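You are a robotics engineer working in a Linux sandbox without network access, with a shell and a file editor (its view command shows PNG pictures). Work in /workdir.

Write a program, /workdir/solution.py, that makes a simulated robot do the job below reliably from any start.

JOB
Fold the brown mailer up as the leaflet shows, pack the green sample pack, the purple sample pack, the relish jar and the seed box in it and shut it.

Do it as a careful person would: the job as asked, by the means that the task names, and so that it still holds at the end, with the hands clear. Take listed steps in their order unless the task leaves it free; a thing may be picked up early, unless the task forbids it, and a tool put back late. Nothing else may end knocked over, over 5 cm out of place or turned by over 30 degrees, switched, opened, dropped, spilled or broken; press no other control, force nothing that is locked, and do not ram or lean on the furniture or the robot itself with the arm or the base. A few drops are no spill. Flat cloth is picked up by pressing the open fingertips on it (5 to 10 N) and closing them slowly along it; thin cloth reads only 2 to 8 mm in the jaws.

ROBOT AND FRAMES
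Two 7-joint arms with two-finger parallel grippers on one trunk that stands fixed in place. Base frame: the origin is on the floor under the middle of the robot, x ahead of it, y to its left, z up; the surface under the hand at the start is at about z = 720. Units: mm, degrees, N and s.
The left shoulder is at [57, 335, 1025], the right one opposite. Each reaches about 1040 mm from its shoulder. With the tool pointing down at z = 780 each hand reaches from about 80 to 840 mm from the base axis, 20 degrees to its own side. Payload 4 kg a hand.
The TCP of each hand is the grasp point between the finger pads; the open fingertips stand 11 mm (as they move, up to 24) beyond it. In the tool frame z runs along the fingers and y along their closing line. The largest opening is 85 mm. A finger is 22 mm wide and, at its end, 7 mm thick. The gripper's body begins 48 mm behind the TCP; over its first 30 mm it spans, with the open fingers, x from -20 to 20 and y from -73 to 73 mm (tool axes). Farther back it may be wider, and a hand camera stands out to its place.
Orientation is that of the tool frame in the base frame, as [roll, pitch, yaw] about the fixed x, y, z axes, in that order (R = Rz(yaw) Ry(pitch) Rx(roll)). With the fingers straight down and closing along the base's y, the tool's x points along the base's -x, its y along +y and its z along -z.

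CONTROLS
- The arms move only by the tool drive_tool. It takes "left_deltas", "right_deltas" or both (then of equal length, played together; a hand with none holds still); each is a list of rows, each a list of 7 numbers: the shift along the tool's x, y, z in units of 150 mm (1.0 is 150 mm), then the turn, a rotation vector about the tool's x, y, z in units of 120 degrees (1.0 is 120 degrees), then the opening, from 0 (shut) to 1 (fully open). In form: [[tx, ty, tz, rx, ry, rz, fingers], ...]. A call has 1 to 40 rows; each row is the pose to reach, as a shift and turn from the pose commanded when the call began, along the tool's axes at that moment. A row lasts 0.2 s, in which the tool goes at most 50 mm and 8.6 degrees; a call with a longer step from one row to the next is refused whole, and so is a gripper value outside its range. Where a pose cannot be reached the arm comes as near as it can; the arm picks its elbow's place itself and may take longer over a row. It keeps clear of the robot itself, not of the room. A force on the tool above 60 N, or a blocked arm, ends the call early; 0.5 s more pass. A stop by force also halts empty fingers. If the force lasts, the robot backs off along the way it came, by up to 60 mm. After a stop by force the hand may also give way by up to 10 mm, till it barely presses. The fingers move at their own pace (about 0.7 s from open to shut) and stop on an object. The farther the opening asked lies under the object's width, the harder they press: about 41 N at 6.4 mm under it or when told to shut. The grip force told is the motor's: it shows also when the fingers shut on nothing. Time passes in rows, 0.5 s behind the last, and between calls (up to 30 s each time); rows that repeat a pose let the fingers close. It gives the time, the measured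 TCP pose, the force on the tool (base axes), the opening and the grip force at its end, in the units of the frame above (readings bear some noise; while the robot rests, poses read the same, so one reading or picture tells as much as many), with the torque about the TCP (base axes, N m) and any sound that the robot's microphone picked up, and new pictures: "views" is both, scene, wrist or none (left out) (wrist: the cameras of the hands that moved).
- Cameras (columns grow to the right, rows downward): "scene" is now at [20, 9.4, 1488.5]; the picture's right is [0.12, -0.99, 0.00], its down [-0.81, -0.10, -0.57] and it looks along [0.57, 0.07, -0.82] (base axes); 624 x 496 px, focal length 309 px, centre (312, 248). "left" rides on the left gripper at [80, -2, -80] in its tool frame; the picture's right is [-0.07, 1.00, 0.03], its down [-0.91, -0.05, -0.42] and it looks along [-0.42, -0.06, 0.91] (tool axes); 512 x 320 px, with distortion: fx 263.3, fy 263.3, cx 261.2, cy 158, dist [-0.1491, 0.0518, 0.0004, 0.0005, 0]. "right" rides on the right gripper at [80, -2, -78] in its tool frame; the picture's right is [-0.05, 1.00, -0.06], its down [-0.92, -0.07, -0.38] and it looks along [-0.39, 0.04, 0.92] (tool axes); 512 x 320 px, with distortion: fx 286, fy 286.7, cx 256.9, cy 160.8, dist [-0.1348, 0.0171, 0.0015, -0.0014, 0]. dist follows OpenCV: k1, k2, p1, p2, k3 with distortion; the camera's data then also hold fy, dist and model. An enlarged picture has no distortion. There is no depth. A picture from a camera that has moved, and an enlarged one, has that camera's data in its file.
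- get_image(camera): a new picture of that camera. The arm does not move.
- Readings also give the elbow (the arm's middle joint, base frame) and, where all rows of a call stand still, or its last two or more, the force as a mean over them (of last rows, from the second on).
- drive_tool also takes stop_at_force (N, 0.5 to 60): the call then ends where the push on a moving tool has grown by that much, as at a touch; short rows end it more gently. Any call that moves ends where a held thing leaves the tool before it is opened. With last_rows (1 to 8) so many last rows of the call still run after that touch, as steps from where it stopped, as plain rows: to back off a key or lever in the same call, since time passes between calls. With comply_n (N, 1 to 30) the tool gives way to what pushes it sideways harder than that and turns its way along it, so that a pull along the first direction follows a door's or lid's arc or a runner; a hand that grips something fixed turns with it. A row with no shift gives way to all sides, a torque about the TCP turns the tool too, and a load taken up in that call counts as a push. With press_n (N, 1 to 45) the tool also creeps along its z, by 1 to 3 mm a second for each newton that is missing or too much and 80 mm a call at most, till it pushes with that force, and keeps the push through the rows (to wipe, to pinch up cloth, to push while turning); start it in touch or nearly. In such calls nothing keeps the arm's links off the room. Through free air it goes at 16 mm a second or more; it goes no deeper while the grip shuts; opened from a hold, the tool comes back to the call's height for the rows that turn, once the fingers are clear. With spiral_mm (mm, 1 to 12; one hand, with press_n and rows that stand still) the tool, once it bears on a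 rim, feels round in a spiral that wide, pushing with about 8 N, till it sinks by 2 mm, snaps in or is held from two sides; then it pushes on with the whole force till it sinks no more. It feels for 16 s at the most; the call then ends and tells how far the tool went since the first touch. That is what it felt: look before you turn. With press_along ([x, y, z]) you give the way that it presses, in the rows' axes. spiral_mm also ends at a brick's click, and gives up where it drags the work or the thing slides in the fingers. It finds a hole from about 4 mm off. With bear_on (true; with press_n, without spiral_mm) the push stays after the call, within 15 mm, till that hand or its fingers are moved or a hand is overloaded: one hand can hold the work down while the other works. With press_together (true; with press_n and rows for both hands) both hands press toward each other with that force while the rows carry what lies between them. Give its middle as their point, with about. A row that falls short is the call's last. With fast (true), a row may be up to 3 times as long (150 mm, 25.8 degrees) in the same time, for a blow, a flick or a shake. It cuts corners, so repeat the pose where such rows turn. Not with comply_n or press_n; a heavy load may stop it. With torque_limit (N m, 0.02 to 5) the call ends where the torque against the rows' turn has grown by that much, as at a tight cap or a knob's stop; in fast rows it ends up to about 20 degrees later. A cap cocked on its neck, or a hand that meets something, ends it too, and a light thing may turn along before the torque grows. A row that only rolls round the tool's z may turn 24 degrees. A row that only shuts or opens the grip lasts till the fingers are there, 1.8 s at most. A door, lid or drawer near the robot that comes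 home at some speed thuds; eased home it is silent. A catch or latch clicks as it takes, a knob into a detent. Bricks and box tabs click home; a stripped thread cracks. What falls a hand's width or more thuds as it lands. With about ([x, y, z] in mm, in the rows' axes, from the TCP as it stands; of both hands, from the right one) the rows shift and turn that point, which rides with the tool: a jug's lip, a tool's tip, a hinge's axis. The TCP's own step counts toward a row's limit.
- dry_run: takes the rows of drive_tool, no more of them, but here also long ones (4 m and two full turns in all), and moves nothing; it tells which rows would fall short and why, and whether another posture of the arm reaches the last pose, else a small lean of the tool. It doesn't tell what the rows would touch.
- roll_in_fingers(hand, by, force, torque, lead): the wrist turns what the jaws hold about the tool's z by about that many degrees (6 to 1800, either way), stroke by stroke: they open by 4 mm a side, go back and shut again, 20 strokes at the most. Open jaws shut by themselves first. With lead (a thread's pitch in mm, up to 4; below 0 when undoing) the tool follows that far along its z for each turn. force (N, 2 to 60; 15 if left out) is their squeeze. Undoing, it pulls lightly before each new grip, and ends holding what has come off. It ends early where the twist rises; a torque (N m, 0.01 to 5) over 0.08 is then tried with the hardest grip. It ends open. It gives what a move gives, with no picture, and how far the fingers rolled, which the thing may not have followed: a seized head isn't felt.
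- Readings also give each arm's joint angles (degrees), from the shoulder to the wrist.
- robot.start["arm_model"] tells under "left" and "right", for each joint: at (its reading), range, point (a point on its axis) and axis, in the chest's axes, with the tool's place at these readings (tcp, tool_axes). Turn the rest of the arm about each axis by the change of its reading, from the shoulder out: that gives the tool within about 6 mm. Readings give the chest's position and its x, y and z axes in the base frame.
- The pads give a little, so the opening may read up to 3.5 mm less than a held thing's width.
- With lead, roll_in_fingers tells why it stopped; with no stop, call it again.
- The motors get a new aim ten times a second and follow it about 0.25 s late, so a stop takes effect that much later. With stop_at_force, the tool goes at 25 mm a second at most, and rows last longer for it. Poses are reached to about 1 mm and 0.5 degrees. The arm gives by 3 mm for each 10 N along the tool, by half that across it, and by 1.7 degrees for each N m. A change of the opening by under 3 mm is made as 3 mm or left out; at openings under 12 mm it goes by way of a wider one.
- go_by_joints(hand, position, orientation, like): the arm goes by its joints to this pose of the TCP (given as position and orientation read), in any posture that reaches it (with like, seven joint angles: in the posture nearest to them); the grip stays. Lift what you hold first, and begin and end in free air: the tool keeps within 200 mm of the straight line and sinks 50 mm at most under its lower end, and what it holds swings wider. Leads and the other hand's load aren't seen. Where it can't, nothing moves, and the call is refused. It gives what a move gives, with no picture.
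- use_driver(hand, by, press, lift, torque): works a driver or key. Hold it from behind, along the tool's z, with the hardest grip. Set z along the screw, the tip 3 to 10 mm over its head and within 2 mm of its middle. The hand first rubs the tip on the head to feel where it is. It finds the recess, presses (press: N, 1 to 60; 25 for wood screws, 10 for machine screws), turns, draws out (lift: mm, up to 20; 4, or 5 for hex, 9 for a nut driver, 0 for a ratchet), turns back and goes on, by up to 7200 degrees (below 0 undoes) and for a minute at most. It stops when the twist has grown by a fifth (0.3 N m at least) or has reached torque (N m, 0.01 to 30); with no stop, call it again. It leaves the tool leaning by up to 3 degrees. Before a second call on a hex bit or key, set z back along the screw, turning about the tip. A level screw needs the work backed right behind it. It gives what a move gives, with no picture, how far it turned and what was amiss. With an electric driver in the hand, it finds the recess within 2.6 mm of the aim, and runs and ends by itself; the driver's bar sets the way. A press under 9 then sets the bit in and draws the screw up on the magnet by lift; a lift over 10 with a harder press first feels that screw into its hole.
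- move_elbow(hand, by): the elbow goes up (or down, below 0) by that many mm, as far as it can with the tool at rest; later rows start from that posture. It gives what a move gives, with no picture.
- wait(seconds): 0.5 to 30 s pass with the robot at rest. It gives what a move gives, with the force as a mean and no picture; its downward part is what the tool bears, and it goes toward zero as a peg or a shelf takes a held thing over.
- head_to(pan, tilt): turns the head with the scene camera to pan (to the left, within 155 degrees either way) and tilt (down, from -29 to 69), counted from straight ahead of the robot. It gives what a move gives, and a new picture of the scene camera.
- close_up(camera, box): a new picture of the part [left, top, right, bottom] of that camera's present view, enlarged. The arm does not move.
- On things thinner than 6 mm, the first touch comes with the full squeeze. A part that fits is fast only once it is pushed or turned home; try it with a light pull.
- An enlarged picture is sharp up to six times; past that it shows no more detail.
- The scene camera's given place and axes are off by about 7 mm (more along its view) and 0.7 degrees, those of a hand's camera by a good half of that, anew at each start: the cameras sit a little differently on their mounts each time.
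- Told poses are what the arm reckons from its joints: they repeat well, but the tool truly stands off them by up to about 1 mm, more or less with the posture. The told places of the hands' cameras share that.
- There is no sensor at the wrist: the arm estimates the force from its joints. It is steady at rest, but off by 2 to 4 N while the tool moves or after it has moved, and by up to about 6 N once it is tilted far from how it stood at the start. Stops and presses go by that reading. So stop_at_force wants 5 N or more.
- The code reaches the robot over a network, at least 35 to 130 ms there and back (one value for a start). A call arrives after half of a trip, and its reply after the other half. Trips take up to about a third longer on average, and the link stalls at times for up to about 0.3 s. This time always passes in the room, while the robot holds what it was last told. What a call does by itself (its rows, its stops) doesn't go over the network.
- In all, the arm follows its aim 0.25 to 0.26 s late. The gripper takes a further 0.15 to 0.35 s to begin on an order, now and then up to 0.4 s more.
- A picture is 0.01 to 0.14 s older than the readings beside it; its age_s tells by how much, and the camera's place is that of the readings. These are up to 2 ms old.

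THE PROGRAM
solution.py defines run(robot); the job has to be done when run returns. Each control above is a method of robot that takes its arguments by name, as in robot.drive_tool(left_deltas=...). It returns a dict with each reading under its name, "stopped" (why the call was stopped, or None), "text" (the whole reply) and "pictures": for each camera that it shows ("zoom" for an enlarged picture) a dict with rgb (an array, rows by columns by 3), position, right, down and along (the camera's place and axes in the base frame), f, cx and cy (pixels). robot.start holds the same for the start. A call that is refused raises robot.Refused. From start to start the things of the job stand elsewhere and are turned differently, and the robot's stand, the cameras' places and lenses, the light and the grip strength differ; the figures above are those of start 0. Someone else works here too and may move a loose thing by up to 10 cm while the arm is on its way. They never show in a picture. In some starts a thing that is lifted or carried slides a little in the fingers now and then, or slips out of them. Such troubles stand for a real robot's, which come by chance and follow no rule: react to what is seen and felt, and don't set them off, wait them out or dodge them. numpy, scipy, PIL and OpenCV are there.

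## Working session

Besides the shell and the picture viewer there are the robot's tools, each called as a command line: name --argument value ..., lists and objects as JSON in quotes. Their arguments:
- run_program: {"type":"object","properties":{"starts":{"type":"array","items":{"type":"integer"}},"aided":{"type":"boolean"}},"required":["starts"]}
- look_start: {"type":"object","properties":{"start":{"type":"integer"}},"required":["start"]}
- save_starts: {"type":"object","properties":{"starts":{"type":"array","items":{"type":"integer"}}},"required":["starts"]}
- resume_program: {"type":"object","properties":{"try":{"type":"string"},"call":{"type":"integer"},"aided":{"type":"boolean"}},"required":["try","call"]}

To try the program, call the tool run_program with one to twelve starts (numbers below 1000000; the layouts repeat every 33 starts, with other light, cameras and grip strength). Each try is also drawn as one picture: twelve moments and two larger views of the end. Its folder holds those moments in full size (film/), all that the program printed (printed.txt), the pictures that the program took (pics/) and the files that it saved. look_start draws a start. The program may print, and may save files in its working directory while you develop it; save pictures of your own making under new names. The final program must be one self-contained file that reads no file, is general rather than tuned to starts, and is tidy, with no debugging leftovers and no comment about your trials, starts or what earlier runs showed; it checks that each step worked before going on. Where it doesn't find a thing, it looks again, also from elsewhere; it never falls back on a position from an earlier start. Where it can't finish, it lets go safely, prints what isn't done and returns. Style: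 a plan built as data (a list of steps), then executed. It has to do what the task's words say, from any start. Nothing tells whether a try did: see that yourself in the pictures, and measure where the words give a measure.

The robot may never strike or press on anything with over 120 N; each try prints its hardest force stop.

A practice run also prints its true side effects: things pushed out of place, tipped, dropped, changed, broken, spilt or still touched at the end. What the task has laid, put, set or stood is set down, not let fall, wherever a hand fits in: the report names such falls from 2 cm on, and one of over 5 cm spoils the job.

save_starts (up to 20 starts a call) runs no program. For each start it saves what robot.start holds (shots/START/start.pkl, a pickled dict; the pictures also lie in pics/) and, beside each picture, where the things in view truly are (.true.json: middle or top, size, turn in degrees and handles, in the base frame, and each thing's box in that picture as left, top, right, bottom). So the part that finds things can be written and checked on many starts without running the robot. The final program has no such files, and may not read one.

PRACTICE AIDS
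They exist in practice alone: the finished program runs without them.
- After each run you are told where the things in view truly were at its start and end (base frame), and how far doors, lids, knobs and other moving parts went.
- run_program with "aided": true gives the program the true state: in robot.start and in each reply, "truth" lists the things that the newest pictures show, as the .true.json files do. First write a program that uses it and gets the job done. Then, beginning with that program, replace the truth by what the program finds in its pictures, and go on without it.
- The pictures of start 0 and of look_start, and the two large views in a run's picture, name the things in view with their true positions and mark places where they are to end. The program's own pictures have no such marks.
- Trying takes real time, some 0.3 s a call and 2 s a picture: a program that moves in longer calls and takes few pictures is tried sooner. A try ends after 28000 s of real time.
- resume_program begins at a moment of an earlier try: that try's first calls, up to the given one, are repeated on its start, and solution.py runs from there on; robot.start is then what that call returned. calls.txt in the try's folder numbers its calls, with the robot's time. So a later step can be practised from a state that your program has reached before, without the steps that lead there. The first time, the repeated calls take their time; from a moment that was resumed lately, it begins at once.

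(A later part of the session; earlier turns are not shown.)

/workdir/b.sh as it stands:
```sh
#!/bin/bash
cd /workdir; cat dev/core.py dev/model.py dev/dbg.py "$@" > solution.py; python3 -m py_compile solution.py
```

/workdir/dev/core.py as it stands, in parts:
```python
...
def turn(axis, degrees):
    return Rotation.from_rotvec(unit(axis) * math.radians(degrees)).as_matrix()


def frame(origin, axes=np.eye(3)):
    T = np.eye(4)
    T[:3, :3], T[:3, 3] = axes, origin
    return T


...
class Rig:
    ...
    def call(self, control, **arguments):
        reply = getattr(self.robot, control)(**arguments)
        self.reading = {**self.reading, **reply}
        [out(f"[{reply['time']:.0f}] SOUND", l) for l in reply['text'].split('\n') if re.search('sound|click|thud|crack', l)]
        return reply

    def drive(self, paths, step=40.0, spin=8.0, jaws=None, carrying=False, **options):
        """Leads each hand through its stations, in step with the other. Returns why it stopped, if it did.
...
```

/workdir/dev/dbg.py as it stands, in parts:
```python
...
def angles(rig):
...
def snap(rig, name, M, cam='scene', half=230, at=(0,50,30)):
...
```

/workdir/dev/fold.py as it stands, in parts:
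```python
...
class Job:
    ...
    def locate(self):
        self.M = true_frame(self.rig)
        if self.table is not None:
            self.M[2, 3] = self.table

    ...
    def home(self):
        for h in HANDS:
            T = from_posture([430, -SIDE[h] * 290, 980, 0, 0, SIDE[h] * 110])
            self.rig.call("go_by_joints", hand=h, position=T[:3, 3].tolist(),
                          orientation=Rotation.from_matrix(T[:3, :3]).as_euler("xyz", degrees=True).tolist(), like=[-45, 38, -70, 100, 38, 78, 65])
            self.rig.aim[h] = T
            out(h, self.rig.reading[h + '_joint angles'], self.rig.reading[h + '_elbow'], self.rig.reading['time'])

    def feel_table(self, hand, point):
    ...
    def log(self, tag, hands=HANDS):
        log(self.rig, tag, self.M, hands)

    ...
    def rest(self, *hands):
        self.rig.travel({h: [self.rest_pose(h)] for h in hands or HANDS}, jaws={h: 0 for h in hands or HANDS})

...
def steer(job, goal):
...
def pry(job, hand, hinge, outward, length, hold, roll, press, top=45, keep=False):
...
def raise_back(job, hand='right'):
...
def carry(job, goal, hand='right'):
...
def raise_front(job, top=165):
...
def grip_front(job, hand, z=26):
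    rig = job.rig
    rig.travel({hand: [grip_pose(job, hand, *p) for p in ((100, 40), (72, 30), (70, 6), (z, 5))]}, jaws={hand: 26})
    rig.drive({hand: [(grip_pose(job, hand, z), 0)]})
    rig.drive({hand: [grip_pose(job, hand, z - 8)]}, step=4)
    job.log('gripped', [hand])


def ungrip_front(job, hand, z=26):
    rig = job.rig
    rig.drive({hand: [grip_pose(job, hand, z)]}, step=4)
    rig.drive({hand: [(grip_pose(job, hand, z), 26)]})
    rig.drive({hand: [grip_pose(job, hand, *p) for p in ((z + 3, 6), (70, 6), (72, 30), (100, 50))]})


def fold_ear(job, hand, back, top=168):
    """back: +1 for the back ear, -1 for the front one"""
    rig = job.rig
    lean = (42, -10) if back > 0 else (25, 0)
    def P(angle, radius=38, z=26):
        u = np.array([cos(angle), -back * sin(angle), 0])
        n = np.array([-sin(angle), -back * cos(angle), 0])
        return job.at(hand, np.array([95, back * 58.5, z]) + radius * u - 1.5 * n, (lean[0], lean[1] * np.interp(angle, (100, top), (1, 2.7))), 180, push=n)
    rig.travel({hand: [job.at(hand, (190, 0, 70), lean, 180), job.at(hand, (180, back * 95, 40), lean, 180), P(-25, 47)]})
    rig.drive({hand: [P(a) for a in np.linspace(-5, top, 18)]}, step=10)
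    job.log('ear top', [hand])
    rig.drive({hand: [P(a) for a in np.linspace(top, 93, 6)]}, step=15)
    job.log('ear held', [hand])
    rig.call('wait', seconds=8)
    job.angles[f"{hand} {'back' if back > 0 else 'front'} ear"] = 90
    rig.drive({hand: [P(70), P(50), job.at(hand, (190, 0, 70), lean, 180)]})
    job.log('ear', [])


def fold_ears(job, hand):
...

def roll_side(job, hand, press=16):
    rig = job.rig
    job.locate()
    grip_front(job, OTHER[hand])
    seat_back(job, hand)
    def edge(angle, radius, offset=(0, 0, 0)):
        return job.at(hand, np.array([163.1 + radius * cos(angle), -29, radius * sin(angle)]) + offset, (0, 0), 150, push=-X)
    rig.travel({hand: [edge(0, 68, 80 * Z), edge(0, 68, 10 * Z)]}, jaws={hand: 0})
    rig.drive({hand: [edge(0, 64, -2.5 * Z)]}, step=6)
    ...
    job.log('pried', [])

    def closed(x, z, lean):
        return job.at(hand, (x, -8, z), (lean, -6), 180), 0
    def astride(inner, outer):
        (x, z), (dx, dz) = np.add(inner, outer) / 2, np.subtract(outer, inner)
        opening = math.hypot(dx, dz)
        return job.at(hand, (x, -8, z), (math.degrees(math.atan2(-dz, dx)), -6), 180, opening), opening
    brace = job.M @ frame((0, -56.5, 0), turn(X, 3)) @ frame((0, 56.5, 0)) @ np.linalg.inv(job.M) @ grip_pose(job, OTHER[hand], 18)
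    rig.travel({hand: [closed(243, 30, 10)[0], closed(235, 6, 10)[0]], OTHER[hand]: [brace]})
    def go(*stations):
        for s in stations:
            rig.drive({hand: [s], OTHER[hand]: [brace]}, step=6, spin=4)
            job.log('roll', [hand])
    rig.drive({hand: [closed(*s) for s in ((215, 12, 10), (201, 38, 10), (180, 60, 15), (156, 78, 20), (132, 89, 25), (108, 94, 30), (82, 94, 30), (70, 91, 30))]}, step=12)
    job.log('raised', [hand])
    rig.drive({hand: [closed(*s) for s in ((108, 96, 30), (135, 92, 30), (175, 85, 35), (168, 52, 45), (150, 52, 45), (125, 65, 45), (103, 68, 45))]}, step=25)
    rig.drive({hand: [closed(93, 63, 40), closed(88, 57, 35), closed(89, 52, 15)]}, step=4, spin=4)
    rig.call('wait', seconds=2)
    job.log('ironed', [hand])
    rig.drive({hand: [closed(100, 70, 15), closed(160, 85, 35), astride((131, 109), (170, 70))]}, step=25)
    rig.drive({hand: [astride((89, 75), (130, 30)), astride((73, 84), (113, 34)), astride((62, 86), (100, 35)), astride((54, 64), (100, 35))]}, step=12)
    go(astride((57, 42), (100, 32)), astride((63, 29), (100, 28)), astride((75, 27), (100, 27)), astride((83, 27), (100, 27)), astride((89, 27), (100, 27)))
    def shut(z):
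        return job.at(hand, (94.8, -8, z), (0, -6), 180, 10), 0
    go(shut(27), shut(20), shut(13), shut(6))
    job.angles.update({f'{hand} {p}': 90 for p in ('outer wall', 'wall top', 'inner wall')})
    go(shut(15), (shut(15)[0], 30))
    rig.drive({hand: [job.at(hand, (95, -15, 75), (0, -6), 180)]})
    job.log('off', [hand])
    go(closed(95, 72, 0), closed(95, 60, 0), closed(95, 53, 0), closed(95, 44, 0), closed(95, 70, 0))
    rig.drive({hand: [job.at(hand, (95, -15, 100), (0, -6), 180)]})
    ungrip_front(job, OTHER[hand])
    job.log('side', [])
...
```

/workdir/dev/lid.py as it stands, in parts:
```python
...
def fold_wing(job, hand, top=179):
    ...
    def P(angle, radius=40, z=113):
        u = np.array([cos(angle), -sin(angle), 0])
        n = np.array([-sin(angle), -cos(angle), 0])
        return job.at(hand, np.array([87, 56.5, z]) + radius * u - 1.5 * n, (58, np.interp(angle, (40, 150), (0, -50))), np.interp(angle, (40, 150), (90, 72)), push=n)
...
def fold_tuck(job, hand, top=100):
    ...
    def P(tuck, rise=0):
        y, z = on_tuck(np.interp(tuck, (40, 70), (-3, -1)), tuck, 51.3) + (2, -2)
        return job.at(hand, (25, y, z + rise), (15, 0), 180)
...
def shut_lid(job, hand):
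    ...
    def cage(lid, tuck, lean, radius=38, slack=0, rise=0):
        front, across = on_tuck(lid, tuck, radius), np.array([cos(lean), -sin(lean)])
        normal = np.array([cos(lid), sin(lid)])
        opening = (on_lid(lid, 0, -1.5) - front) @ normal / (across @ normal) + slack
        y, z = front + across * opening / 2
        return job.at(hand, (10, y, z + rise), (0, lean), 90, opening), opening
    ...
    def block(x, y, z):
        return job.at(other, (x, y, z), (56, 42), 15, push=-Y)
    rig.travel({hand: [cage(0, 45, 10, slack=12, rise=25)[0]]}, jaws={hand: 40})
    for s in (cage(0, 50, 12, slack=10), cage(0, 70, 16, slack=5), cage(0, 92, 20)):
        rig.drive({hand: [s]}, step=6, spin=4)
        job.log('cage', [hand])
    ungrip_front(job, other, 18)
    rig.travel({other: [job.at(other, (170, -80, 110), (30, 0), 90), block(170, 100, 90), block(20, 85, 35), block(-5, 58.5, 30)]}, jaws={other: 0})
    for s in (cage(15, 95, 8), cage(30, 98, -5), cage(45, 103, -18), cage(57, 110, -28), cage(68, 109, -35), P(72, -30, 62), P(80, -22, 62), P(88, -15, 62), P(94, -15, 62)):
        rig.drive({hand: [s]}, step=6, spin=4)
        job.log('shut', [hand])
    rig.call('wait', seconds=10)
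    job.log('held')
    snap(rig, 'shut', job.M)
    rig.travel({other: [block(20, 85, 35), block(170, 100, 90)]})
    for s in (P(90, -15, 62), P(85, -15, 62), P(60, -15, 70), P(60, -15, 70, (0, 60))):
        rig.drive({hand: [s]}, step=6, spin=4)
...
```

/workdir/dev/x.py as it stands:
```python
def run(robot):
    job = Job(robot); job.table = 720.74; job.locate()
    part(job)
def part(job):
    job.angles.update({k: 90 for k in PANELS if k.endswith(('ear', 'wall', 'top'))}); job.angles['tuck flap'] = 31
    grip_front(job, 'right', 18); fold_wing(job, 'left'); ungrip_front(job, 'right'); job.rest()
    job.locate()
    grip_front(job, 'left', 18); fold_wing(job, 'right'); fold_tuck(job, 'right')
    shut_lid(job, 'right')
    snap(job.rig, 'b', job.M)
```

View /workdir/start0/pics/000_scene.png

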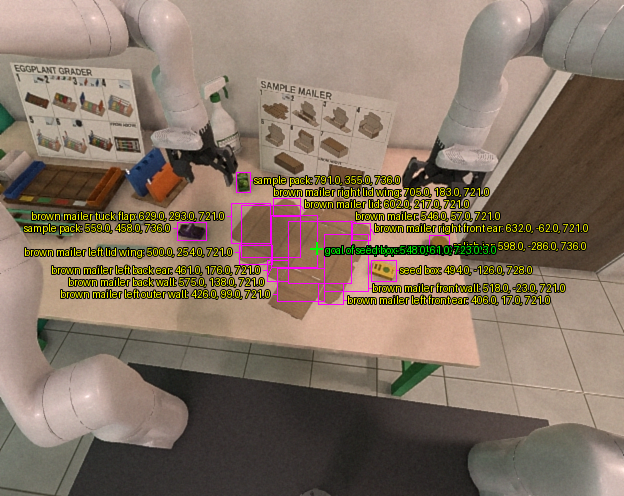

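```bash
cd /workdir && cut -c1-200 runs/029_start2/log.txt | head -48; echo; cut -c1-200 runs/033_start2/log.txt
```

```text
[248] gripped: l tip[-41.6 -56.3  24.9] err[0.5 0.2 6.9] F[-1.4 -2.1 15.3] o2.9/29N | M505,0,722 y-90 t0 LbE=82 LfE=89 RfE=89 bW=75 fW=90 lid=1 
[253] seat: r tip[113.   45.8 118.8] err[1.1 0.6 0.7] F[-1.3  2.5  1.8] o0.0/27N | M505,0,724 y-90 t2 RbE=82 RlidWg=10 bW=92 fW=92 lid=9 
[255] seated: M505,0,722 y-90 t0 RlidWg=1 bW=89 fW=90 lid=1 
[260] push: l tip[-39.3 -54.7  24.8] err[-8.5  1.7  6.8] F[-15.7  -1.8  19.3] o2.9/29N | r tip[233.5 -27.7   0.2] err[17.2  1.3  2.7] F[23.8 -2.  11.3] o0.0/28N | M507,-2,722 y-90 t0  
[265] lifted: r tip[196.8 -27.1  54.1] err[4.7 1.8 7.7] F[ 8.6  0.3 20.7] o0.0/28N | M507,-1,722 y-90 t0 RiW=68 
[267] pried: RWt=1 RiW=31 
[273] raised: r tip[69.1 -6.9 91.3] err[-0.9  0.9  0.3] F[ 0.6 -1.1  1.3] o0.0/27N | RWt=8 RbE=89 RiW=51 RoW=88 fW=86 
[282] ironed: r tip[88.6 -4.6 62.4] err[-0.2  3.3 10.3] F[ 4.3 -0.2 19.3] o0.0/27N | M509,3,722 y-90 t0 RWt=80 RbE=103 RfE=116 RiW=21 RoW=92 
[289] roll: r tip[78.2 -6.7 38.4] err[-0.4  1.3  1.4] F[3.2 1.5 2.5] o44.2/3N | M508,1,722 y-90 t0 RWt=70 RbE=90 RfE=90 RiW=49 RoW=90 
STOP 291.2 stopped in row 3 (right hand): the held thing left the tool; the commanded pose is now the measured one
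[292] roll: r tip[81.3 -7.2 30. ] err[-0.2  0.8  1.4] F[ 0.2 -0.   3.3] o37.1/2N | RWt=80 RiW=57 
[293] roll: r tip[89.1 -7.9 27.2] err[1.5 0.1 0.3] F[ 1.7 -2.1  2.6] o22.7/3N | RWt=89 RiW=69 
[295] roll: r tip[91.9 -8.2 27.4] err[ 0.5 -0.2  0.3] F[ 0.9 -0.9  2.3] o18.9/8N | RWt=87 RbE=89 RfE=89 RiW=78 RoW=89 
[296] roll: r tip[94.7 -8.  28.4] err[0.1 0.1 1.4] F[-0.6  0.5  2.6] o12.2/8N | RWt=70 RbE=90 RfE=90 RiW=106 RoW=90 
[298] roll: r tip[95.8 -8.  28.4] err[0.9 0.  1.4] F[ 1.  -0.4  4.8] o9.3/26N | RWt=69 RiW=111 
[299] roll: r tip[95.9 -8.  28.4] err[0.9 0.  8.4] F[ 3.6 -3.2 16.9] o9.3/25N |  
[300] SOUND heard: click, click
[300] roll: r tip[95.8 -8.  27.1] err[ 0.8 -0.1 14.1] F[ 5.7 -5.9 29.5] o9.6/26N | RWt=80 RiW=100 ['heard: click, click']
[301] roll: r tip[95.6 -6.9 22.8] err[ 0.6  0.8 16.8] F[ 5.7 -6.9 33.6] o9.6/27N | RWt=81 
[302] roll: r tip[95.6 -6.8 22.4] err[0.7 0.9 7.4] F[ 2.5 -2.6 16.9] o9.6/26N |  
[303] roll: r tip[96.  -6.1 22.9] err[1.1 1.7 7.2] F[-1.8 -0.6  1. ] o30.4/0N | RWt=80 RiW=99 fW=87 
[304] off: r tip[ 95.  -15.2  76.2] err[-0.1 -0.2  0.8] F[-1.4 -1.2 -0.5] o30.4/0N |  
[305] roll: r tip[95.4 -7.9 71.3] err[ 0.3 -0.  -0.7] F[-1.5 -0.9  1.1] o0.0/24N |  
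[306] roll: r tip[94.6 -7.3 62.7] err[-0.5  0.6  2.7] F[0.1 0.2 7. ] o0.0/24N |  
[307] roll: r tip[94.1 -7.3 62.1] err[-1.   0.6  9.1] F[ 1.3 -2.3 17.8] o0.0/24N | RWt=85 RiW=95 
[308] roll: r tip[93.9 -7.4 61. ] err[-1.2  0.5 17. ] F[ 4.9 -5.4 33.1] o0.0/24N | RWt=94 RiW=86 
[310] roll: r tip[94.9 -8.1 70.1] err[-0.2 -0.2  0.1] F[-1.3 -0.1  0. ] o0.0/24N | RWt=93 
[315] side: M505,1,722 y-90 t0 fW=89 tuck=31 
[322] gripped: r tip[ 42.7 -56.6  26.1] err[ 0.7 -0.2  8.1] F[ 1.3 -3.6 16.3] o2.9/29N | M506,1,722 y-90 t0 bW=88 fW=90 
[327] seat: l tip[-112.1   46.   118.9] err[-0.2  1.   0.8] F[1.1 5.9 1.6] o0.0/27N | M505,2,724 y-90 t2 LlidWg=13 bW=91 fW=91 lid=11 
[329] seated: M506,2,723 y-90 t1 LlidWg=1 lid=1 
[335] push: l tip[-231.8  -27.2   -0.2] err[-15.4   1.9   2.3] F[-22.5   1.    6.7] o0.0/27N | r tip[ 41.1 -55.4  26.2] err[10.4  1.1  8.2] F[18.6 -2.7 21.3] o2.9/29N | M507,3,722 y-90 t0 fW=90 
[340] lifted: l tip[-196.2  -27.1   53.4] err[-4.   1.9  7. ] F[-7.3 -1.7 16.2] o0.0/27N | LiW=68 
[341] pried: LWt=1 LiW=31 
[348] raised: l tip[-70.1  -7.7  91. ] err[-0.   0.2  0.1] F[-0.3  1.8  2.5] o0.0/28N | M507,3,724 y-90 t2 LWt=7 LiW=50 LoW=89 fW=89 
[357] ironed: l tip[-90.5  -4.4  62.1] err[-1.5  3.4 10. ] F[-6.7  2.2 22.2] o0.0/24N | M508,-1,722 y-91 t0 LWt=82 LbE=107 LfE=107 LiW=28 LoW=91 fW=87 
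[364] roll: l tip[-78.4  -7.9  36.6] err[-0.   0.1 -0.1] F[ 0.3 -0.1  1.8] o41.6/1N | M508,0,723 y-90 t1 LWt=73 LbE=90 LfE=90 LiW=50 LoW=90 fW=88 
[365] roll: l tip[-81.5  -7.5  28.9] err[-0.1  0.6  0.4] F[0. 0. 1.] o37.1/1N | LWt=80 LbE=89 LfE=89 LiW=59 LoW=89 
[367] roll: l tip[-87.5  -8.1  26.6] err[-0.1 -0.1 -0.4] F[0.7 1.8 1. ] o25.0/2N | M508,1,723 y-90 t1 LWt=91 LbE=90 LiW=65 
[369] roll: l tip[-90.7  -7.8  27.1] err[0.6 0.2 0. ] F[1.5 0.5 0.3] o19.2/9N | LWt=90 LbE=89 LiW=74 
[370] roll: l tip[-93.1  -7.8  27.7] err[1.2 0.2 0.7] F[ 3.2 -1.5  2.4] o14.7/15N | LWt=75 LbE=90 LiW=95 
[371] roll: l tip[-95.9  -7.6  27.3] err[-1.1  0.4  0.3] F[ 1.1 -1.3  2.3] o9.3/34N | M508,1,722 y-90 t0 LWt=71 LfE=90 LiW=109 LoW=90 fW=87 
[372] roll: l tip[-95.8  -7.6  27.2] err[-0.9  0.5  7.2] F[-1.6 -3.6 16.1] o9.3/34N |  
[373] roll: l tip[-95.7  -7.5  27. ] err[-0.7  0.5 14. ] F[-4.9 -7.3 30. ] o9.3/34N |  
[374] SOUND heard: click, click
[374] roll: l tip[-95.6  -6.9  25. ] err[-0.6  0.8 19. ] F[-6.2 -9.6 39.5] o9.6/34N | LWt=80 LiW=100 ['heard: click, click']
[375] roll: l tip[-95.6  -6.9  25. ] err[-0.6  0.8 10. ] F[-3.3 -6.2 22.1] o9.6/34N | LWt=81 
[377] roll: l tip[-95.7  -6.4  25.9] err[-0.7  1.3 10.2] F[ 1.3  1.  -1. ] o30.4/0N | M508,1,724 y-90 t2 LiW=99 fW=89 

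[396] gripped: r tip[ 43.  -57.2  16.6] err[ 0.9 -0.7  6.7] F[ 2.1 -2.6 15.6] o2.9/29N | M504,2,722 y-90 t0 LWt=93 LiW=86 LoW=90 RWt=93 RiW=87 RlidWg=1 RoW=90 bW=90 fW=90 
[403] wing 110: l tip[-81.2  15.9 112.8] err[-0.9 -0.5 -0.2] F[0.6 2.6 0. ] o0.0/25N | M506,2,723 y-90 t1 LlidWg=112 fW=91 lid=2 tuck=30 
[406] wing 179: l tip[-47.3  48.8 112.3] err[-0.1  0.  -0.5] F[ 1.9  2.3 -1.2] o0.0/25N | M506,2,722 y-90 t0 LlidWg=166 fW=90 lid=-4 
[414] held: l tip[-47.4  48.8 112.4] err[-0.2  0.  -0.5] F[ 2.3  2.3 -0.8] o0.0/25N |  
[417] wing: LlidWg=98 bW=89 lid=-2 
[429] gripped: l tip[-41.8 -55.4  16.8] err[0.2 1.  6.8] F[-0.  -2.8 16.3] o3.2/29N | M506,1,722 y-90 t0 lid=-1 
[436] wing 110: r tip[ 81.6  15.4 112.3] err[ 1.3 -0.9 -0.6] F[ 2.2  0.9 -0.9] o0.0/28N | M506,1,723 y-90 t1 LlidWg=97 RlidWg=112 fW=91 lid=2 
[438] wing 179: r tip[ 47.6  47.7 111.7] err[ 0.5 -1.  -1.2] F[ 0.2 -2.  -3.1] o0.0/27N | M507,1,722 y-90 t0 RlidWg=164 fW=90 lid=-4 
[446] held: r tip[ 47.8  47.9 111.9] err[ 0.7 -0.9 -1. ] F[-0.1 -2.  -2.3] o0.0/27N |  
[449] wing: RlidWg=97 lid=-1 
[455] tuck 70: r tip[ 24.9  11.4 188.9] err[-0.2 -1.7  1.9] F[ 0.1 -2.4  6.5] o0.0/27N | lid=1 tuck=70 
[457] tuck 100: r tip[ 24.8   8.3 161.2] err[-0.3 -1.2  0.6] F[-2.  -0.6  5.9] o0.0/27N | tuck=103 
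[459] tuck: tuck=52 
[464] cage: r tip[ 10.2  47.5 189.2] err[ 0.1 -0.5 -1.4] F[-1.2  1.2  1.6] o40.0/0N | bW=90 lid=2 tuck=53 
[465] cage: r tip[  9.8  41.8 176.7] err[-0.2 -0.2 -0.9] F[0.  0.6 1.9] o43.2/0N | lid=3 tuck=65 
[466] cage: r tip[  9.7  36.9 161.8] err[-0.4 -1.3 -0.5] F[-0.6  0.6  4.5] o43.2/2N | lid=4 tuck=85 
[477] shut: r tip[ 10.6  12.9 150.7] err[ 0.5 -0.1 -0.2] F[-1.5  1.   5.1] o43.2/0N | M506,-1,722 y-91 t0 LlidWg=96 bW=91 lid=16 tuck=91 
[479] shut: r tip[ 10.6  -9.1 133.8] err[ 0.5 -1.4 -0.4] F[-1.9  0.8  4.1] o43.2/0N | M507,-1,722 y-91 t0 lid=30 tuck=94 
[481] shut: r tip[ 10.3 -22.6 111.8] err[ 0.2 -0.9 -0.6] F[-0.6 -1.8  2.4] o43.2/1N | M507,-1,722 y-90 t0 lid=44 tuck=100 
[482] shut: r tip[ 10.6 -28.1  92.3] err[ 0.5 -1.5 -0.4] F[-1.5 -4.5  4.4] o43.5/2N | lid=56 tuck=104 
[484] shut: r tip[ 10.7 -31.5  75.7] err[ 0.6 -1.4  0.1] F[-1.4 -4.2  3.8] o44.2/3N | lid=67 
[485] shut: r tip[ 11.1 -37.   70.5] err[1.  1.5 2.3] F[-0.9 -0.8  7.3] o64.0/3N | M502,-1,723 y-90 t1 fW=88 tuck=103 
STOP 485.8 stopped in row 2 (right hand): the held thing left the tool; the commanded pose is now the measured one
[487] shut: r tip[ 10.2 -42.9  61.7] err[ 0.2 -0.  -0.2] F[-1.  -1.5  1.8] o62.1/0N | M500,-1,722 y-90 t0 fW=89 lid=77 tuck=100 
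[488] shut: r tip[  9.8 -44.9  56.4] err[-0.2  0.5  0.9] F[-1.2  0.1  4.9] o62.1/1N | M501,-1,722 y-89 t0 lid=85 tuck=94 
[489] shut: r tip[  9.7 -45.1  49.1] err[-0.2  0.3  1.1] F[-1.1 -0.5  3.7] o62.1/0N | lid=91 tuck=88 
[499] held: l tip[ 3.8 68.5 29.6] err[0. 0. 0.] F[0.8 4.6 1.1] o0.0/27N | r tip[  9.7 -45.   49.1] err[-0.2  0.4  1.1] F[-1.  -0.5  3.8] o62.1/1N |  
[503] leave: r tip[ 10.1 -45.4  51.7] err[ 0.1  0.1 -1.1] F[-1.7 -1.9  1.3] o61.4/0N | M501,-1,722 y-90 t0  
[504] leave: r tip[  9.7 -45.3  58.7] err[-0.2 -0.2 -0.4] F[-0.3 -0.9  1.5] o61.4/0N |  
[506] leave: r tip[ 10.5 -38.3  88. ] err[0.6 0.6 0.2] F[-0.4 -2.1  1. ] o70.4/0N |  
[508] leave: r tip[  9.8 -38.7 147.9] err[-0.1  0.2  0.1] F[-0.7 -1.   2. ] o70.4/0N |  
[533] end:  
```

```bash
cd /workdir && python3 - <<'E'
import re
s=open('dev/fold.py').read()
s=s.replace("""    rig.drive({hand: [P(a) for a in np.linspace(top, 93, 6)]}, step=15)
    job.log('ear held', [hand])
    rig.call('wait', seconds=8)
""","""    rig.drive({hand: [P(a) for a in np.linspace(top, 93, 6)]}, step=15)
""")
s=s.replace("def roll_side(job, hand, press=16):","def roll_side(job, hand, spread, press=16):").replace("turn(X, 3))","turn(X, spread))")
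s=s.replace("astride((75, 27), (100, 27)), astride((83, 27), (100, 27)), astride((89, 27), (100, 27)))","astride((75, 27), (100, 27)), astride((83, 29), (100, 29)), astride((89, 32), (100, 32)))")
s=s.replace("go(shut(27), shut(20), shut(13), shut(6))","go(shut(32), shut(20), shut(13), shut(6))")
open('dev/fold.py','w').write(s)
s=open('dev/lid.py').read()
s=s.replace("cage(45, 103, -18), cage(57, 110, -28), cage(68, 109, -35)","cage(45, 105, -18), cage(57, 113, -28), cage(68, 111, -35)")
open('dev/lid.py','w').write(s)
open('dev/x.py','w').write('''def run(robot):
    job = Job(robot); job.locate(); job.home()
    job.feel_table('right', (0, 0))
    steer(job, frame((505, 0, job.M[2, 3]), turn(Z, -90)))
    job.rest()
    part(job)
def part(job):
    pry(job, 'right', (45, -56.5), (0, -1), 57.5, ((-15, 25), (33, 0), 180), 180, 17, keep=True)
    job.angles['front wall'] = 20
    raise_front(job)
    carry(job, frame((425, -20, job.M[2, 3]), turn(Z, -90)))
    pry(job, 'right', (45, 224.2), (0, 1), 51.3, ((-40, 135), (35, 0), 170), 0, 15, 54)
    job.angles['tuck flap'] = 30
    raise_back(job)
    carry(job, frame((505, 0, job.M[2, 3]), turn(Z, -90)))
    fold_ears(job, 'right')
    fold_ears(job, 'left')
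    roll_side(job, 'right', 3)
    roll_side(job, 'left', 0)
    job.locate()
    grip_front(job, 'right', 18); fold_wing(job, 'left'); ungrip_front(job, 'right', 18); job.rest()
    job.locate()
    grip_front(job, 'left', 18); fold_wing(job, 'right'); fold_tuck(job, 'right')
    shut_lid(job, 'right')
    snap(job.rig, 'b', job.M)
''')
E
./b.sh dev/fold.py dev/lid.py dev/x.py
```

```text
(no output)
```

run_program --starts '[35,68,101,134]' --aided true

```text
start 35: the program ran to its end; ended at 480 s after 213 calls; force stops 0; side effects: none; picture: runs/034_start35/film.png
truly, at the start (base frame, mm): brown mailer middle [462.0, -13.0, 722.0], turned -110.0 degrees; sample pack middle [705.0, -334.0, 738.0], turned -49.0 degrees; brown mailer inside top [466.0, -14.0, 723.0], turned -110.0 degrees; sample pack middle [737.0, 140.0, 738.0], turned -112.0 degrees; relish jar middle [702.0, 282.0, 738.0], turned -94.0 degrees; seed box middle [558.0, -294.0, 729.0], turned 107.0 degrees; brown mailer left wall top middle [516.0, 137.0, 722.0], turned to 0.0 degrees (shut 90.0, open 0.0); brown mailer left inner wall middle [527.0, 167.0, 722.0], turned to 0.0 degrees (shut 90.0, open 0.0); brown mailer left outer wall middle [505.0, 107.0, 722.0], turned to -0.0 degrees (shut 90.0, open 0.0); brown mailer left back ear middle [582.0, 71.0, 722.0], turned to 0.0 degrees (shut 90.0, open 0.0); brown mailer left front ear middle [423.0, 128.0, 722.0], turned to -0.0 degrees (shut 90.0, open 0.0); brown mailer right back ear middle [501.0, -154.0, 722.0], turned to 0.0 degrees (shut 90.0, open 0.0); brown mailer right lid wing middle [586.0, -172.0, 722.0], turned to 0.0 degrees (shut 90.0, open 0.0); brown mailer right wall top middle [408.0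, -163.0, 722.0], turned to 0.0 degrees (shut 90.0, open 0.0); brown mailer right inner wall middle [397.0, -193.0, 722.0], turned to 0.0 degrees (shut 90.0, open 0.0); brown mailer right outer wall middle [419.0, -133.0, 722.0], turned to -0.0 degrees (shut 90.0, open 0.0)
truly, at the end (base frame, mm): brown mailer middle [500.0, -1.0, 722.0], turned -90.0 degrees; sample pack middle [705.0, -334.0, 738.0], turned -49.0 degrees; brown mailer inside top [504.0, -1.0, 723.0], turned -90.0 degrees; sample pack middle [737.0, 140.0, 738.0], turned -112.0 degrees; relish jar middle [702.0, 282.0, 738.0], turned -94.0 degrees; seed box middle [558.0, -294.0, 729.0], turned 107.0 degrees; brown mailer right wall top middle [500.0, -97.0, 780.0], turned to 92.7 degrees (shut 90.0, open 0.0); brown mailer left wall top middle [500.0, 94.0, 780.0], turned to 93.5 degrees (shut 90.0, open 0.0); brown mailer right outer wall middle [500.0, -100.0, 751.0], turned to 89.5 degrees (shut 90.0, open 0.0); brown mailer right front ear middle [468.0, -96.0, 750.0], turned to 89.5 degrees (shut 90.0, open 0.0); brown mailer left outer wall middle [500.0, 97.0, 751.0], turned to 89.4 degrees (shut 90.0, open 0.0); brown mailer left front ear middle [468.0, 94.0, 750.0], turned to 89.5 degrees (shut 90.0, open 0.0); brown mailer right inner wall middle [500.0, -93.0, 751.0], turned to 86.6 degrees (shut 90.0, open 0.0); brown mailer left inner wall middle [500.0, 90.0, 751.0], turned to 85.8 degrees (shut 90.0, open 0.0); brown mailer right lid wing middle [500.0, -86.0, 756.0], turned to 95.9 degrees (shut 90.0, open 0.0); brown mailer left lid wing middle [500.0, 84.0, 756.0], turned to 94.9 degrees (shut 90.0, open 0.0)
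truly, parts that move: brown mailer left wall top turns from 90 (shut) to 0 (open) degrees: 0 at the start, 0 to 94.8 on the way, 93.5 at the end; brown mailer left inner wall turns from 90 (shut) to 0 (open) degrees: 0 at the start, 0 to 110.5 on the way, 85.8 at the end; brown mailer left outer wall turns from 90 (shut) to 0 (open) degrees: -0 at the start, -0.1 to 90 on the way, 89.4 at the end; brown mailer left back ear turns from 90 (shut) to 0 (open) degrees: 0 at the start, -70.4 to 0 on the way, -70.4 at the end; brown mailer left front ear turns from 90 (shut) to 0 (open) degrees: -0 at the start, -60.6 to 172 on the way, 89.5 at the end; brown mailer right back ear turns from 90 (shut) to 0 (open) degrees: 0 at the start, -48.6 to 161.1 on the way, 89.5 at the end; brown mailer right lid wing turns from 90 (shut) to 0 (open) degrees: 0 at the start, 0 to 163.2 on the way, 95.9 at the end; brown mailer right wall top turns from 90 (shut) to 0 (open) degrees: 0 at the start, 0 to 94.1 on the way, 92.7 at the end

start 68: the program ran to its end; ended at 488 s after 216 calls; force stops 0; side effects: none; picture: runs/034_start68/film.png
truly, at the start (base frame, mm): brown mailer middle [462.0, -13.0, 722.0], turned -110.0 degrees; sample pack middle [705.0, -334.0, 738.0], turned -49.0 degrees; brown mailer inside top [466.0, -14.0, 723.0], turned -110.0 degrees; sample pack middle [737.0, 140.0, 738.0], turned -112.0 degrees; relish jar middle [702.0, 282.0, 738.0], turned -94.0 degrees; seed box middle [558.0, -294.0, 729.0], turned 107.0 degrees; brown mailer right back ear middle [501.0, -154.0, 722.0], turned to 0.0 degrees (shut 90.0, open 0.0); brown mailer right lid wing middle [586.0, -172.0, 722.0], turned to 0.0 degrees (shut 90.0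, open 0.0); brown mailer right wall top middle [408.0, -163.0, 722.0], turned to 0.0 degrees (shut 90.0, open 0.0); brown mailer right inner wall middle [397.0, -193.0, 722.0], turned to 0.0 degrees (shut 90.0, open 0.0); brown mailer right outer wall middle [419.0, -133.0, 722.0], turned to -0.0 degrees (shut 90.0, open 0.0); brown mailer back wall middle [543.0, -42.0, 722.0], turned to -0.0 degrees (shut 90.0, open 0.0); brown mailer lid middle [621.0, -70.0, 722.0], turned to -0.0 degrees (shut 90.0, open 0.0); brown mailer left inner wall middle [527.0, 167.0, 722.0], turned to 0.0 degrees (shut 90.0, open 0.0); brown mailer left wall top middle [516.0, 137.0, 722.0], turned to 0.0 degrees (shut 90.0, open 0.0); brown mailer right front ear middle [342.0, -97.0, 722.0], turned to -0.0 degrees (shut 90.0, open 0.0)
truly, at the end (base frame, mm): brown mailer middle [532.0, -150.0, 722.0], turned -129.0 degrees; sample pack middle [705.0, -334.0, 738.0], turned -49.0 degrees; brown mailer inside top [536.0, -153.0, 723.0], turned -129.0 degrees; sample pack middle [737.0, 140.0, 738.0], turned -112.0 degrees; relish jar middle [702.0, 282.0, 738.0], turned -94.0 degrees; seed box middle [558.0, -294.0, 729.0], turned 107.0 degrees; brown mailer right lid wing middle [486.0, -252.0, 816.0], turned to -6.8 degrees (shut 90.0, open 0.0); brown mailer right inner wall middle [453.0, -248.0, 777.0], turned to 71.8 degrees (shut 90.0, open 0.0); brown mailer left lid wing middle [622.0, -83.0, 815.0], turned to -1.4 degrees (shut 90.0, open 0.0); brown mailer right wall top middle [439.0, -265.0, 757.0], turned to 38.0 degrees (shut 90.0, open 0.0); brown mailer left wall top middle [621.0, -41.0, 764.0], turned to 66.2 degrees (shut 90.0, open 0.0); brown mailer left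 inner wall middle [604.0, -62.0, 779.0], turned to 46.7 degrees (shut 90.0, open 0.0); brown mailer left front ear middle [545.0, -13.0, 747.0], turned to -39.4 degrees (shut 90.0, open 0.0); brown mailer right outer wall middle [455.0, -245.0, 738.0], turned to 33.3 degrees (shut 90.0, open 0.0); brown mailer left outer wall middle [608.0, -57.0, 741.0], turned to 41.4 degrees (shut 90.0, open 0.0); brown mailer right front ear middle [444.0, -201.0, 753.0], turned to 89.8 degrees (shut 90.0, open 0.0)
truly, parts that move: brown mailer right back ear turns from 90 (shut) to 0 (open) degrees: 0 at the start, -51 to 147.6 on the way, 75.3 at the end; brown mailer right lid wing turns from 90 (shut) to 0 (open) degrees: 0 at the start, -38.1 to 27.3 on the way, -6.8 at the end; brown mailer right wall top turns from 90 (shut) to 0 (open) degrees: 0 at the start, 0 to 69.2 on the way, 38 at the end; brown mailer right inner wall turns from 90 (shut) to 0 (open) degrees: 0 at the start, 0 to 123.2 on the way, 71.8 at the end; brown mailer right outer wall turns from 90 (shut) to 0 (open) degrees: -0 at the start, -0.1 to 93.7 on the way, 33.3 at the end; brown mailer back wall turns from 90 (shut) to 0 (open) degrees: -0 at the start, -0 to 153.9 on the way, 71.5 at the end; brown mailer lid turns from 90 (shut) to 0 (open) degrees: -0 at the start, -3.4 to 107.4 on the way, 64.2 at the end; brown mailer left inner wall turns from 90 (shut) to 0 (open) degrees: 0 at the start, 0 to 68.8 on the way, 46.7 at the end

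start 101: the program ran to its end; ended at 482 s after 213 calls; force stops 0; side effects: none; picture: runs/034_start101/film.png
truly, at the start (base frame, mm): brown mailer middle [462.0, -13.0, 722.0], turned -110.0 degrees; sample pack middle [705.0, -334.0, 738.0], turned -49.0 degrees; brown mailer inside top [466.0, -14.0, 723.0], turned -110.0 degrees; sample pack middle [737.0, 140.0, 738.0], turned -112.0 degrees; relish jar middle [702.0, 282.0, 738.0], turned -94.0 degrees; seed box middle [558.0, -294.0, 729.0], turned 107.0 degrees; brown mailer right inner wall middle [397.0, -193.0, 722.0], turned to 0.0 degrees (shut 90.0, open 0.0); brown mailer right back ear middle [501.0, -154.0, 722.0], turned to 0.0 degrees (shut 90.0, open 0.0); brown mailer right wall top middle [408.0, -163.0, 722.0], turned to 0.0 degrees (shut 90.0, open 0.0); brown mailer right outer wall middle [419.0, -133.0, 722.0], turned to -0.0 degrees (shut 90.0, open 0.0); brown mailer right lid wing middle [586.0, -172.0, 722.0], turned to 0.0 degrees (shut 90.0, open 0.0); keeper bar middle [478.0, 562.0, 725.0], turned 12.0 degrees; brown mailer right front ear middle [342.0, -97.0, 722.0], turned to -0.0 degrees (shut 90.0, open 0.0); keeper bar middle [570.0, 533.0, 725.0], turned -7.0 degrees; brown mailer back wall middle [543.0, -42.0, 722.0], turned to -0.0 degrees (shut 90.0, open 0.0); brown mailer lid middle [621.0, -70.0, 722.0], turned to -0.0 degrees (shut 90.0, open 0.0)
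truly, at the end (base frame, mm): brown mailer middle [497.0, -2.0, 722.0], turned -90.0 degrees; sample pack middle [705.0, -334.0, 738.0], turned -49.0 degrees; sample pack middle [737.0, 140.0, 738.0], turned -112.0 degrees; relish jar middle [702.0, 282.0, 738.0], turned -94.0 degrees; seed box middle [558.0, -294.0, 729.0], turned 107.0 degrees; brown mailer right wall top middle [497.0, -97.0, 780.0], turned to 92.7 degrees (shut 90.0, open 0.0); brown mailer left wall top middle [498.0, 94.0, 780.0], turned to 92.7 degrees (shut 90.0, open 0.0); brown mailer right outer wall middle [497.0, -100.0, 751.0], turned to 89.5 degrees (shut 90.0, open 0.0); brown mailer left outer wall middle [498.0, 97.0, 751.0], turned to 89.5 degrees (shut 90.0, open 0.0); brown mailer left front ear middle [466.0, 94.0, 750.0], turned to 89.5 degrees (shut 90.0, open 0.0); brown mailer right inner wall middle [497.0, -93.0, 751.0], turned to 86.6 degrees (shut 90.0, open 0.0); brown mailer left inner wall middle [498.0, 90.0, 751.0], turned to 86.6 degrees (shut 90.0, open 0.0); brown mailer right lid wing middle [497.0, -87.0, 756.0], turned to 94.4 degrees (shut 90.0, open 0.0); brown mailer left lid wing middle [498.0, 84.0, 756.0], turned to 94.5 degrees (shut 90.0, open 0.0); brown mailer left back ear middle [529.0, 93.0, 749.0], turned to 89.5 degrees (shut 90.0, open 0.0); brown mailer lid middle [498.0, -2.0, 778.0], turned to 91.5 degrees (shut 90.0, open 0.0)
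truly, parts that move: brown mailer right inner wall turns from 90 (shut) to 0 (open) degrees: 0 at the start, 0 to 109.6 on the way, 86.6 at the end; brown mailer right back ear turns from 90 (shut) to 0 (open) degrees: 0 at the start, -35.9 to 157.4 on the way, 89.5 at the end; brown mailer right wall top turns from 90 (shut) to 0 (open) degrees: 0 at the start, 0 to 94 on the way, 92.7 at the end; brown mailer right outer wall turns from 90 (shut) to 0 (open) degrees: -0 at the start, -0.1 to 93.7 on the way, 89.5 at the end; brown mailer right lid wing turns from 90 (shut) to 0 (open) degrees: 0 at the start, 0 to 160.3 on the way, 94.4 at the end; brown mailer right front ear turns from 90 (shut) to 0 (open) degrees: -0 at the start, -59.7 to 172 on the way, 89.5 at the end; brown mailer back wall turns from 90 (shut) to 0 (open) degrees: -0 at the start, -0 to 150.7 on the way, 90.9 at the end; brown mailer lid turns from 90 (shut) to 0 (open) degrees: -0 at the start, -3.9 to 91.5 on the way, 91.5 at the end

start 134: the program ran to its end; ended at 487 s after 217 calls; force stops 0; side effects: none; picture: runs/034_start134/film.png
truly, at the start (base frame, mm): brown mailer middle [462.0, -13.0, 722.0], turned -110.0 degrees; sample pack middle [705.0, -334.0, 738.0], turned -49.0 degrees; brown mailer inside top [466.0, -14.0, 723.0], turned -110.0 degrees; sample pack middle [737.0, 140.0, 738.0], turned -112.0 degrees; relish jar middle [702.0, 282.0, 738.0], turned -94.0 degrees; seed box middle [558.0, -294.0, 729.0], turned 107.0 degrees; brown mailer right lid wing middle [586.0, -172.0, 722.0], turned to 0.0 degrees (shut 90.0, open 0.0); brown mailer right back ear middle [501.0, -154.0, 722.0], turned to 0.0 degrees (shut 90.0,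 open 0.0); brown mailer left wall top middle [516.0, 137.0, 722.0], turned to 0.0 degrees (shut 90.0, open 0.0); brown mailer left inner wall middle [527.0, 167.0, 722.0], turned to 0.0 degrees (shut 90.0, open 0.0); brown mailer left outer wall middle [505.0, 107.0, 722.0], turned to -0.0 degrees (shut 90.0, open 0.0); brown mailer left back ear middle [582.0, 71.0, 722.0], turned to 0.0 degrees (shut 90.0, open 0.0); brown mailer left front ear middle [423.0, 128.0, 722.0], turned to -0.0 degrees (shut 90.0, open 0.0); brown mailer right inner wall middle [397.0, -193.0, 722.0], turned to 0.0 degrees (shut 90.0, open 0.0); brown mailer right wall top middle [408.0, -163.0, 722.0], turned to 0.0 degrees (shut 90.0, open 0.0); brown mailer right outer wall middle [419.0, -133.0, 722.0], turned to -0.0 degrees (shut 90.0, open 0.0)
truly, at the end (base frame, mm): brown mailer middle [503.0, -3.0, 722.0], turned -91.0 degrees; sample pack middle [705.0, -334.0, 738.0], turned -49.0 degrees; brown mailer inside top [507.0, -3.0, 724.0], turned -91.0 degrees; sample pack middle [737.0, 140.0, 738.0], turned -112.0 degrees; relish jar middle [702.0, 282.0, 738.0], turned -94.0 degrees; seed box middle [558.0, -294.0, 729.0], turned 107.0 degrees; brown mailer left wall top middle [507.0, 136.0, 766.0], turned to 58.2 degrees (shut 90.0, open 0.0); brown mailer left inner wall middle [506.0, 111.0, 785.0], turned to 43.8 degrees (shut 90.0, open 0.0); brown mailer right wall top middle [501.0, -99.0, 780.0], turned to 90.9 degrees (shut 90.0, open 0.0); brown mailer left front ear middle [431.0, 113.0, 748.0], turned to -38.1 degrees (shut 90.0, open 0.0); brown mailer left outer wall middle [506.0, 116.0, 742.0], turned to 44.4 degrees (shut 90.0, open 0.0); brown mailer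 right front ear middle [420.0, -109.0, 747.0], turned to -59.5 degrees (shut 90.0, open 0.0); brown mailer right outer wall middle [501.0, -102.0, 751.0], turned to 89.5 degrees (shut 90.0, open 0.0); brown mailer right inner wall middle [501.0, -95.0, 751.0], turned to 88.3 degrees (shut 90.0, open 0.0); brown mailer right lid wing middle [502.0, -86.0, 757.0], turned to 100.8 degrees (shut 90.0, open 0.0); brown mailer left lid wing middle [506.0, 80.0, 757.0], turned to 98.5 degrees (shut 90.0, open 0.0)
truly, parts that move: brown mailer right lid wing turns from 90 (shut) to 0 (open) degrees: 0 at the start, 0 to 171.5 on the way, 100.8 at the end; brown mailer right back ear turns from 90 (shut) to 0 (open) degrees: 0 at the start, -47.7 to 161.6 on the way, 89.5 at the end; brown mailer left wall top turns from 90 (shut) to 0 (open) degrees: 0 at the start, 0 to 98.9 on the way, 58.2 at the end; brown mailer left inner wall turns from 90 (shut) to 0 (open) degrees: 0 at the start, 0 to 76.1 on the way, 43.8 at the end; brown mailer left outer wall turns from 90 (shut) to 0 (open) degrees: -0 at the start, -0.1 to 88.5 on the way, 44.4 at the end; brown mailer left back ear turns from 90 (shut) to 0 (open) degrees: 0 at the start, -53.3 to 0.1 on the way, -37.3 at the end; brown mailer left front ear turns from 90 (shut) to 0 (open) degrees: -0 at the start, -68.1 to 0.1 on the way, -38.1 at the end; brown mailer right inner wall turns from 90 (shut) to 0 (open) degrees: 0 at the start, 0 to 109.6 on the way, 88.3 at the end
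```

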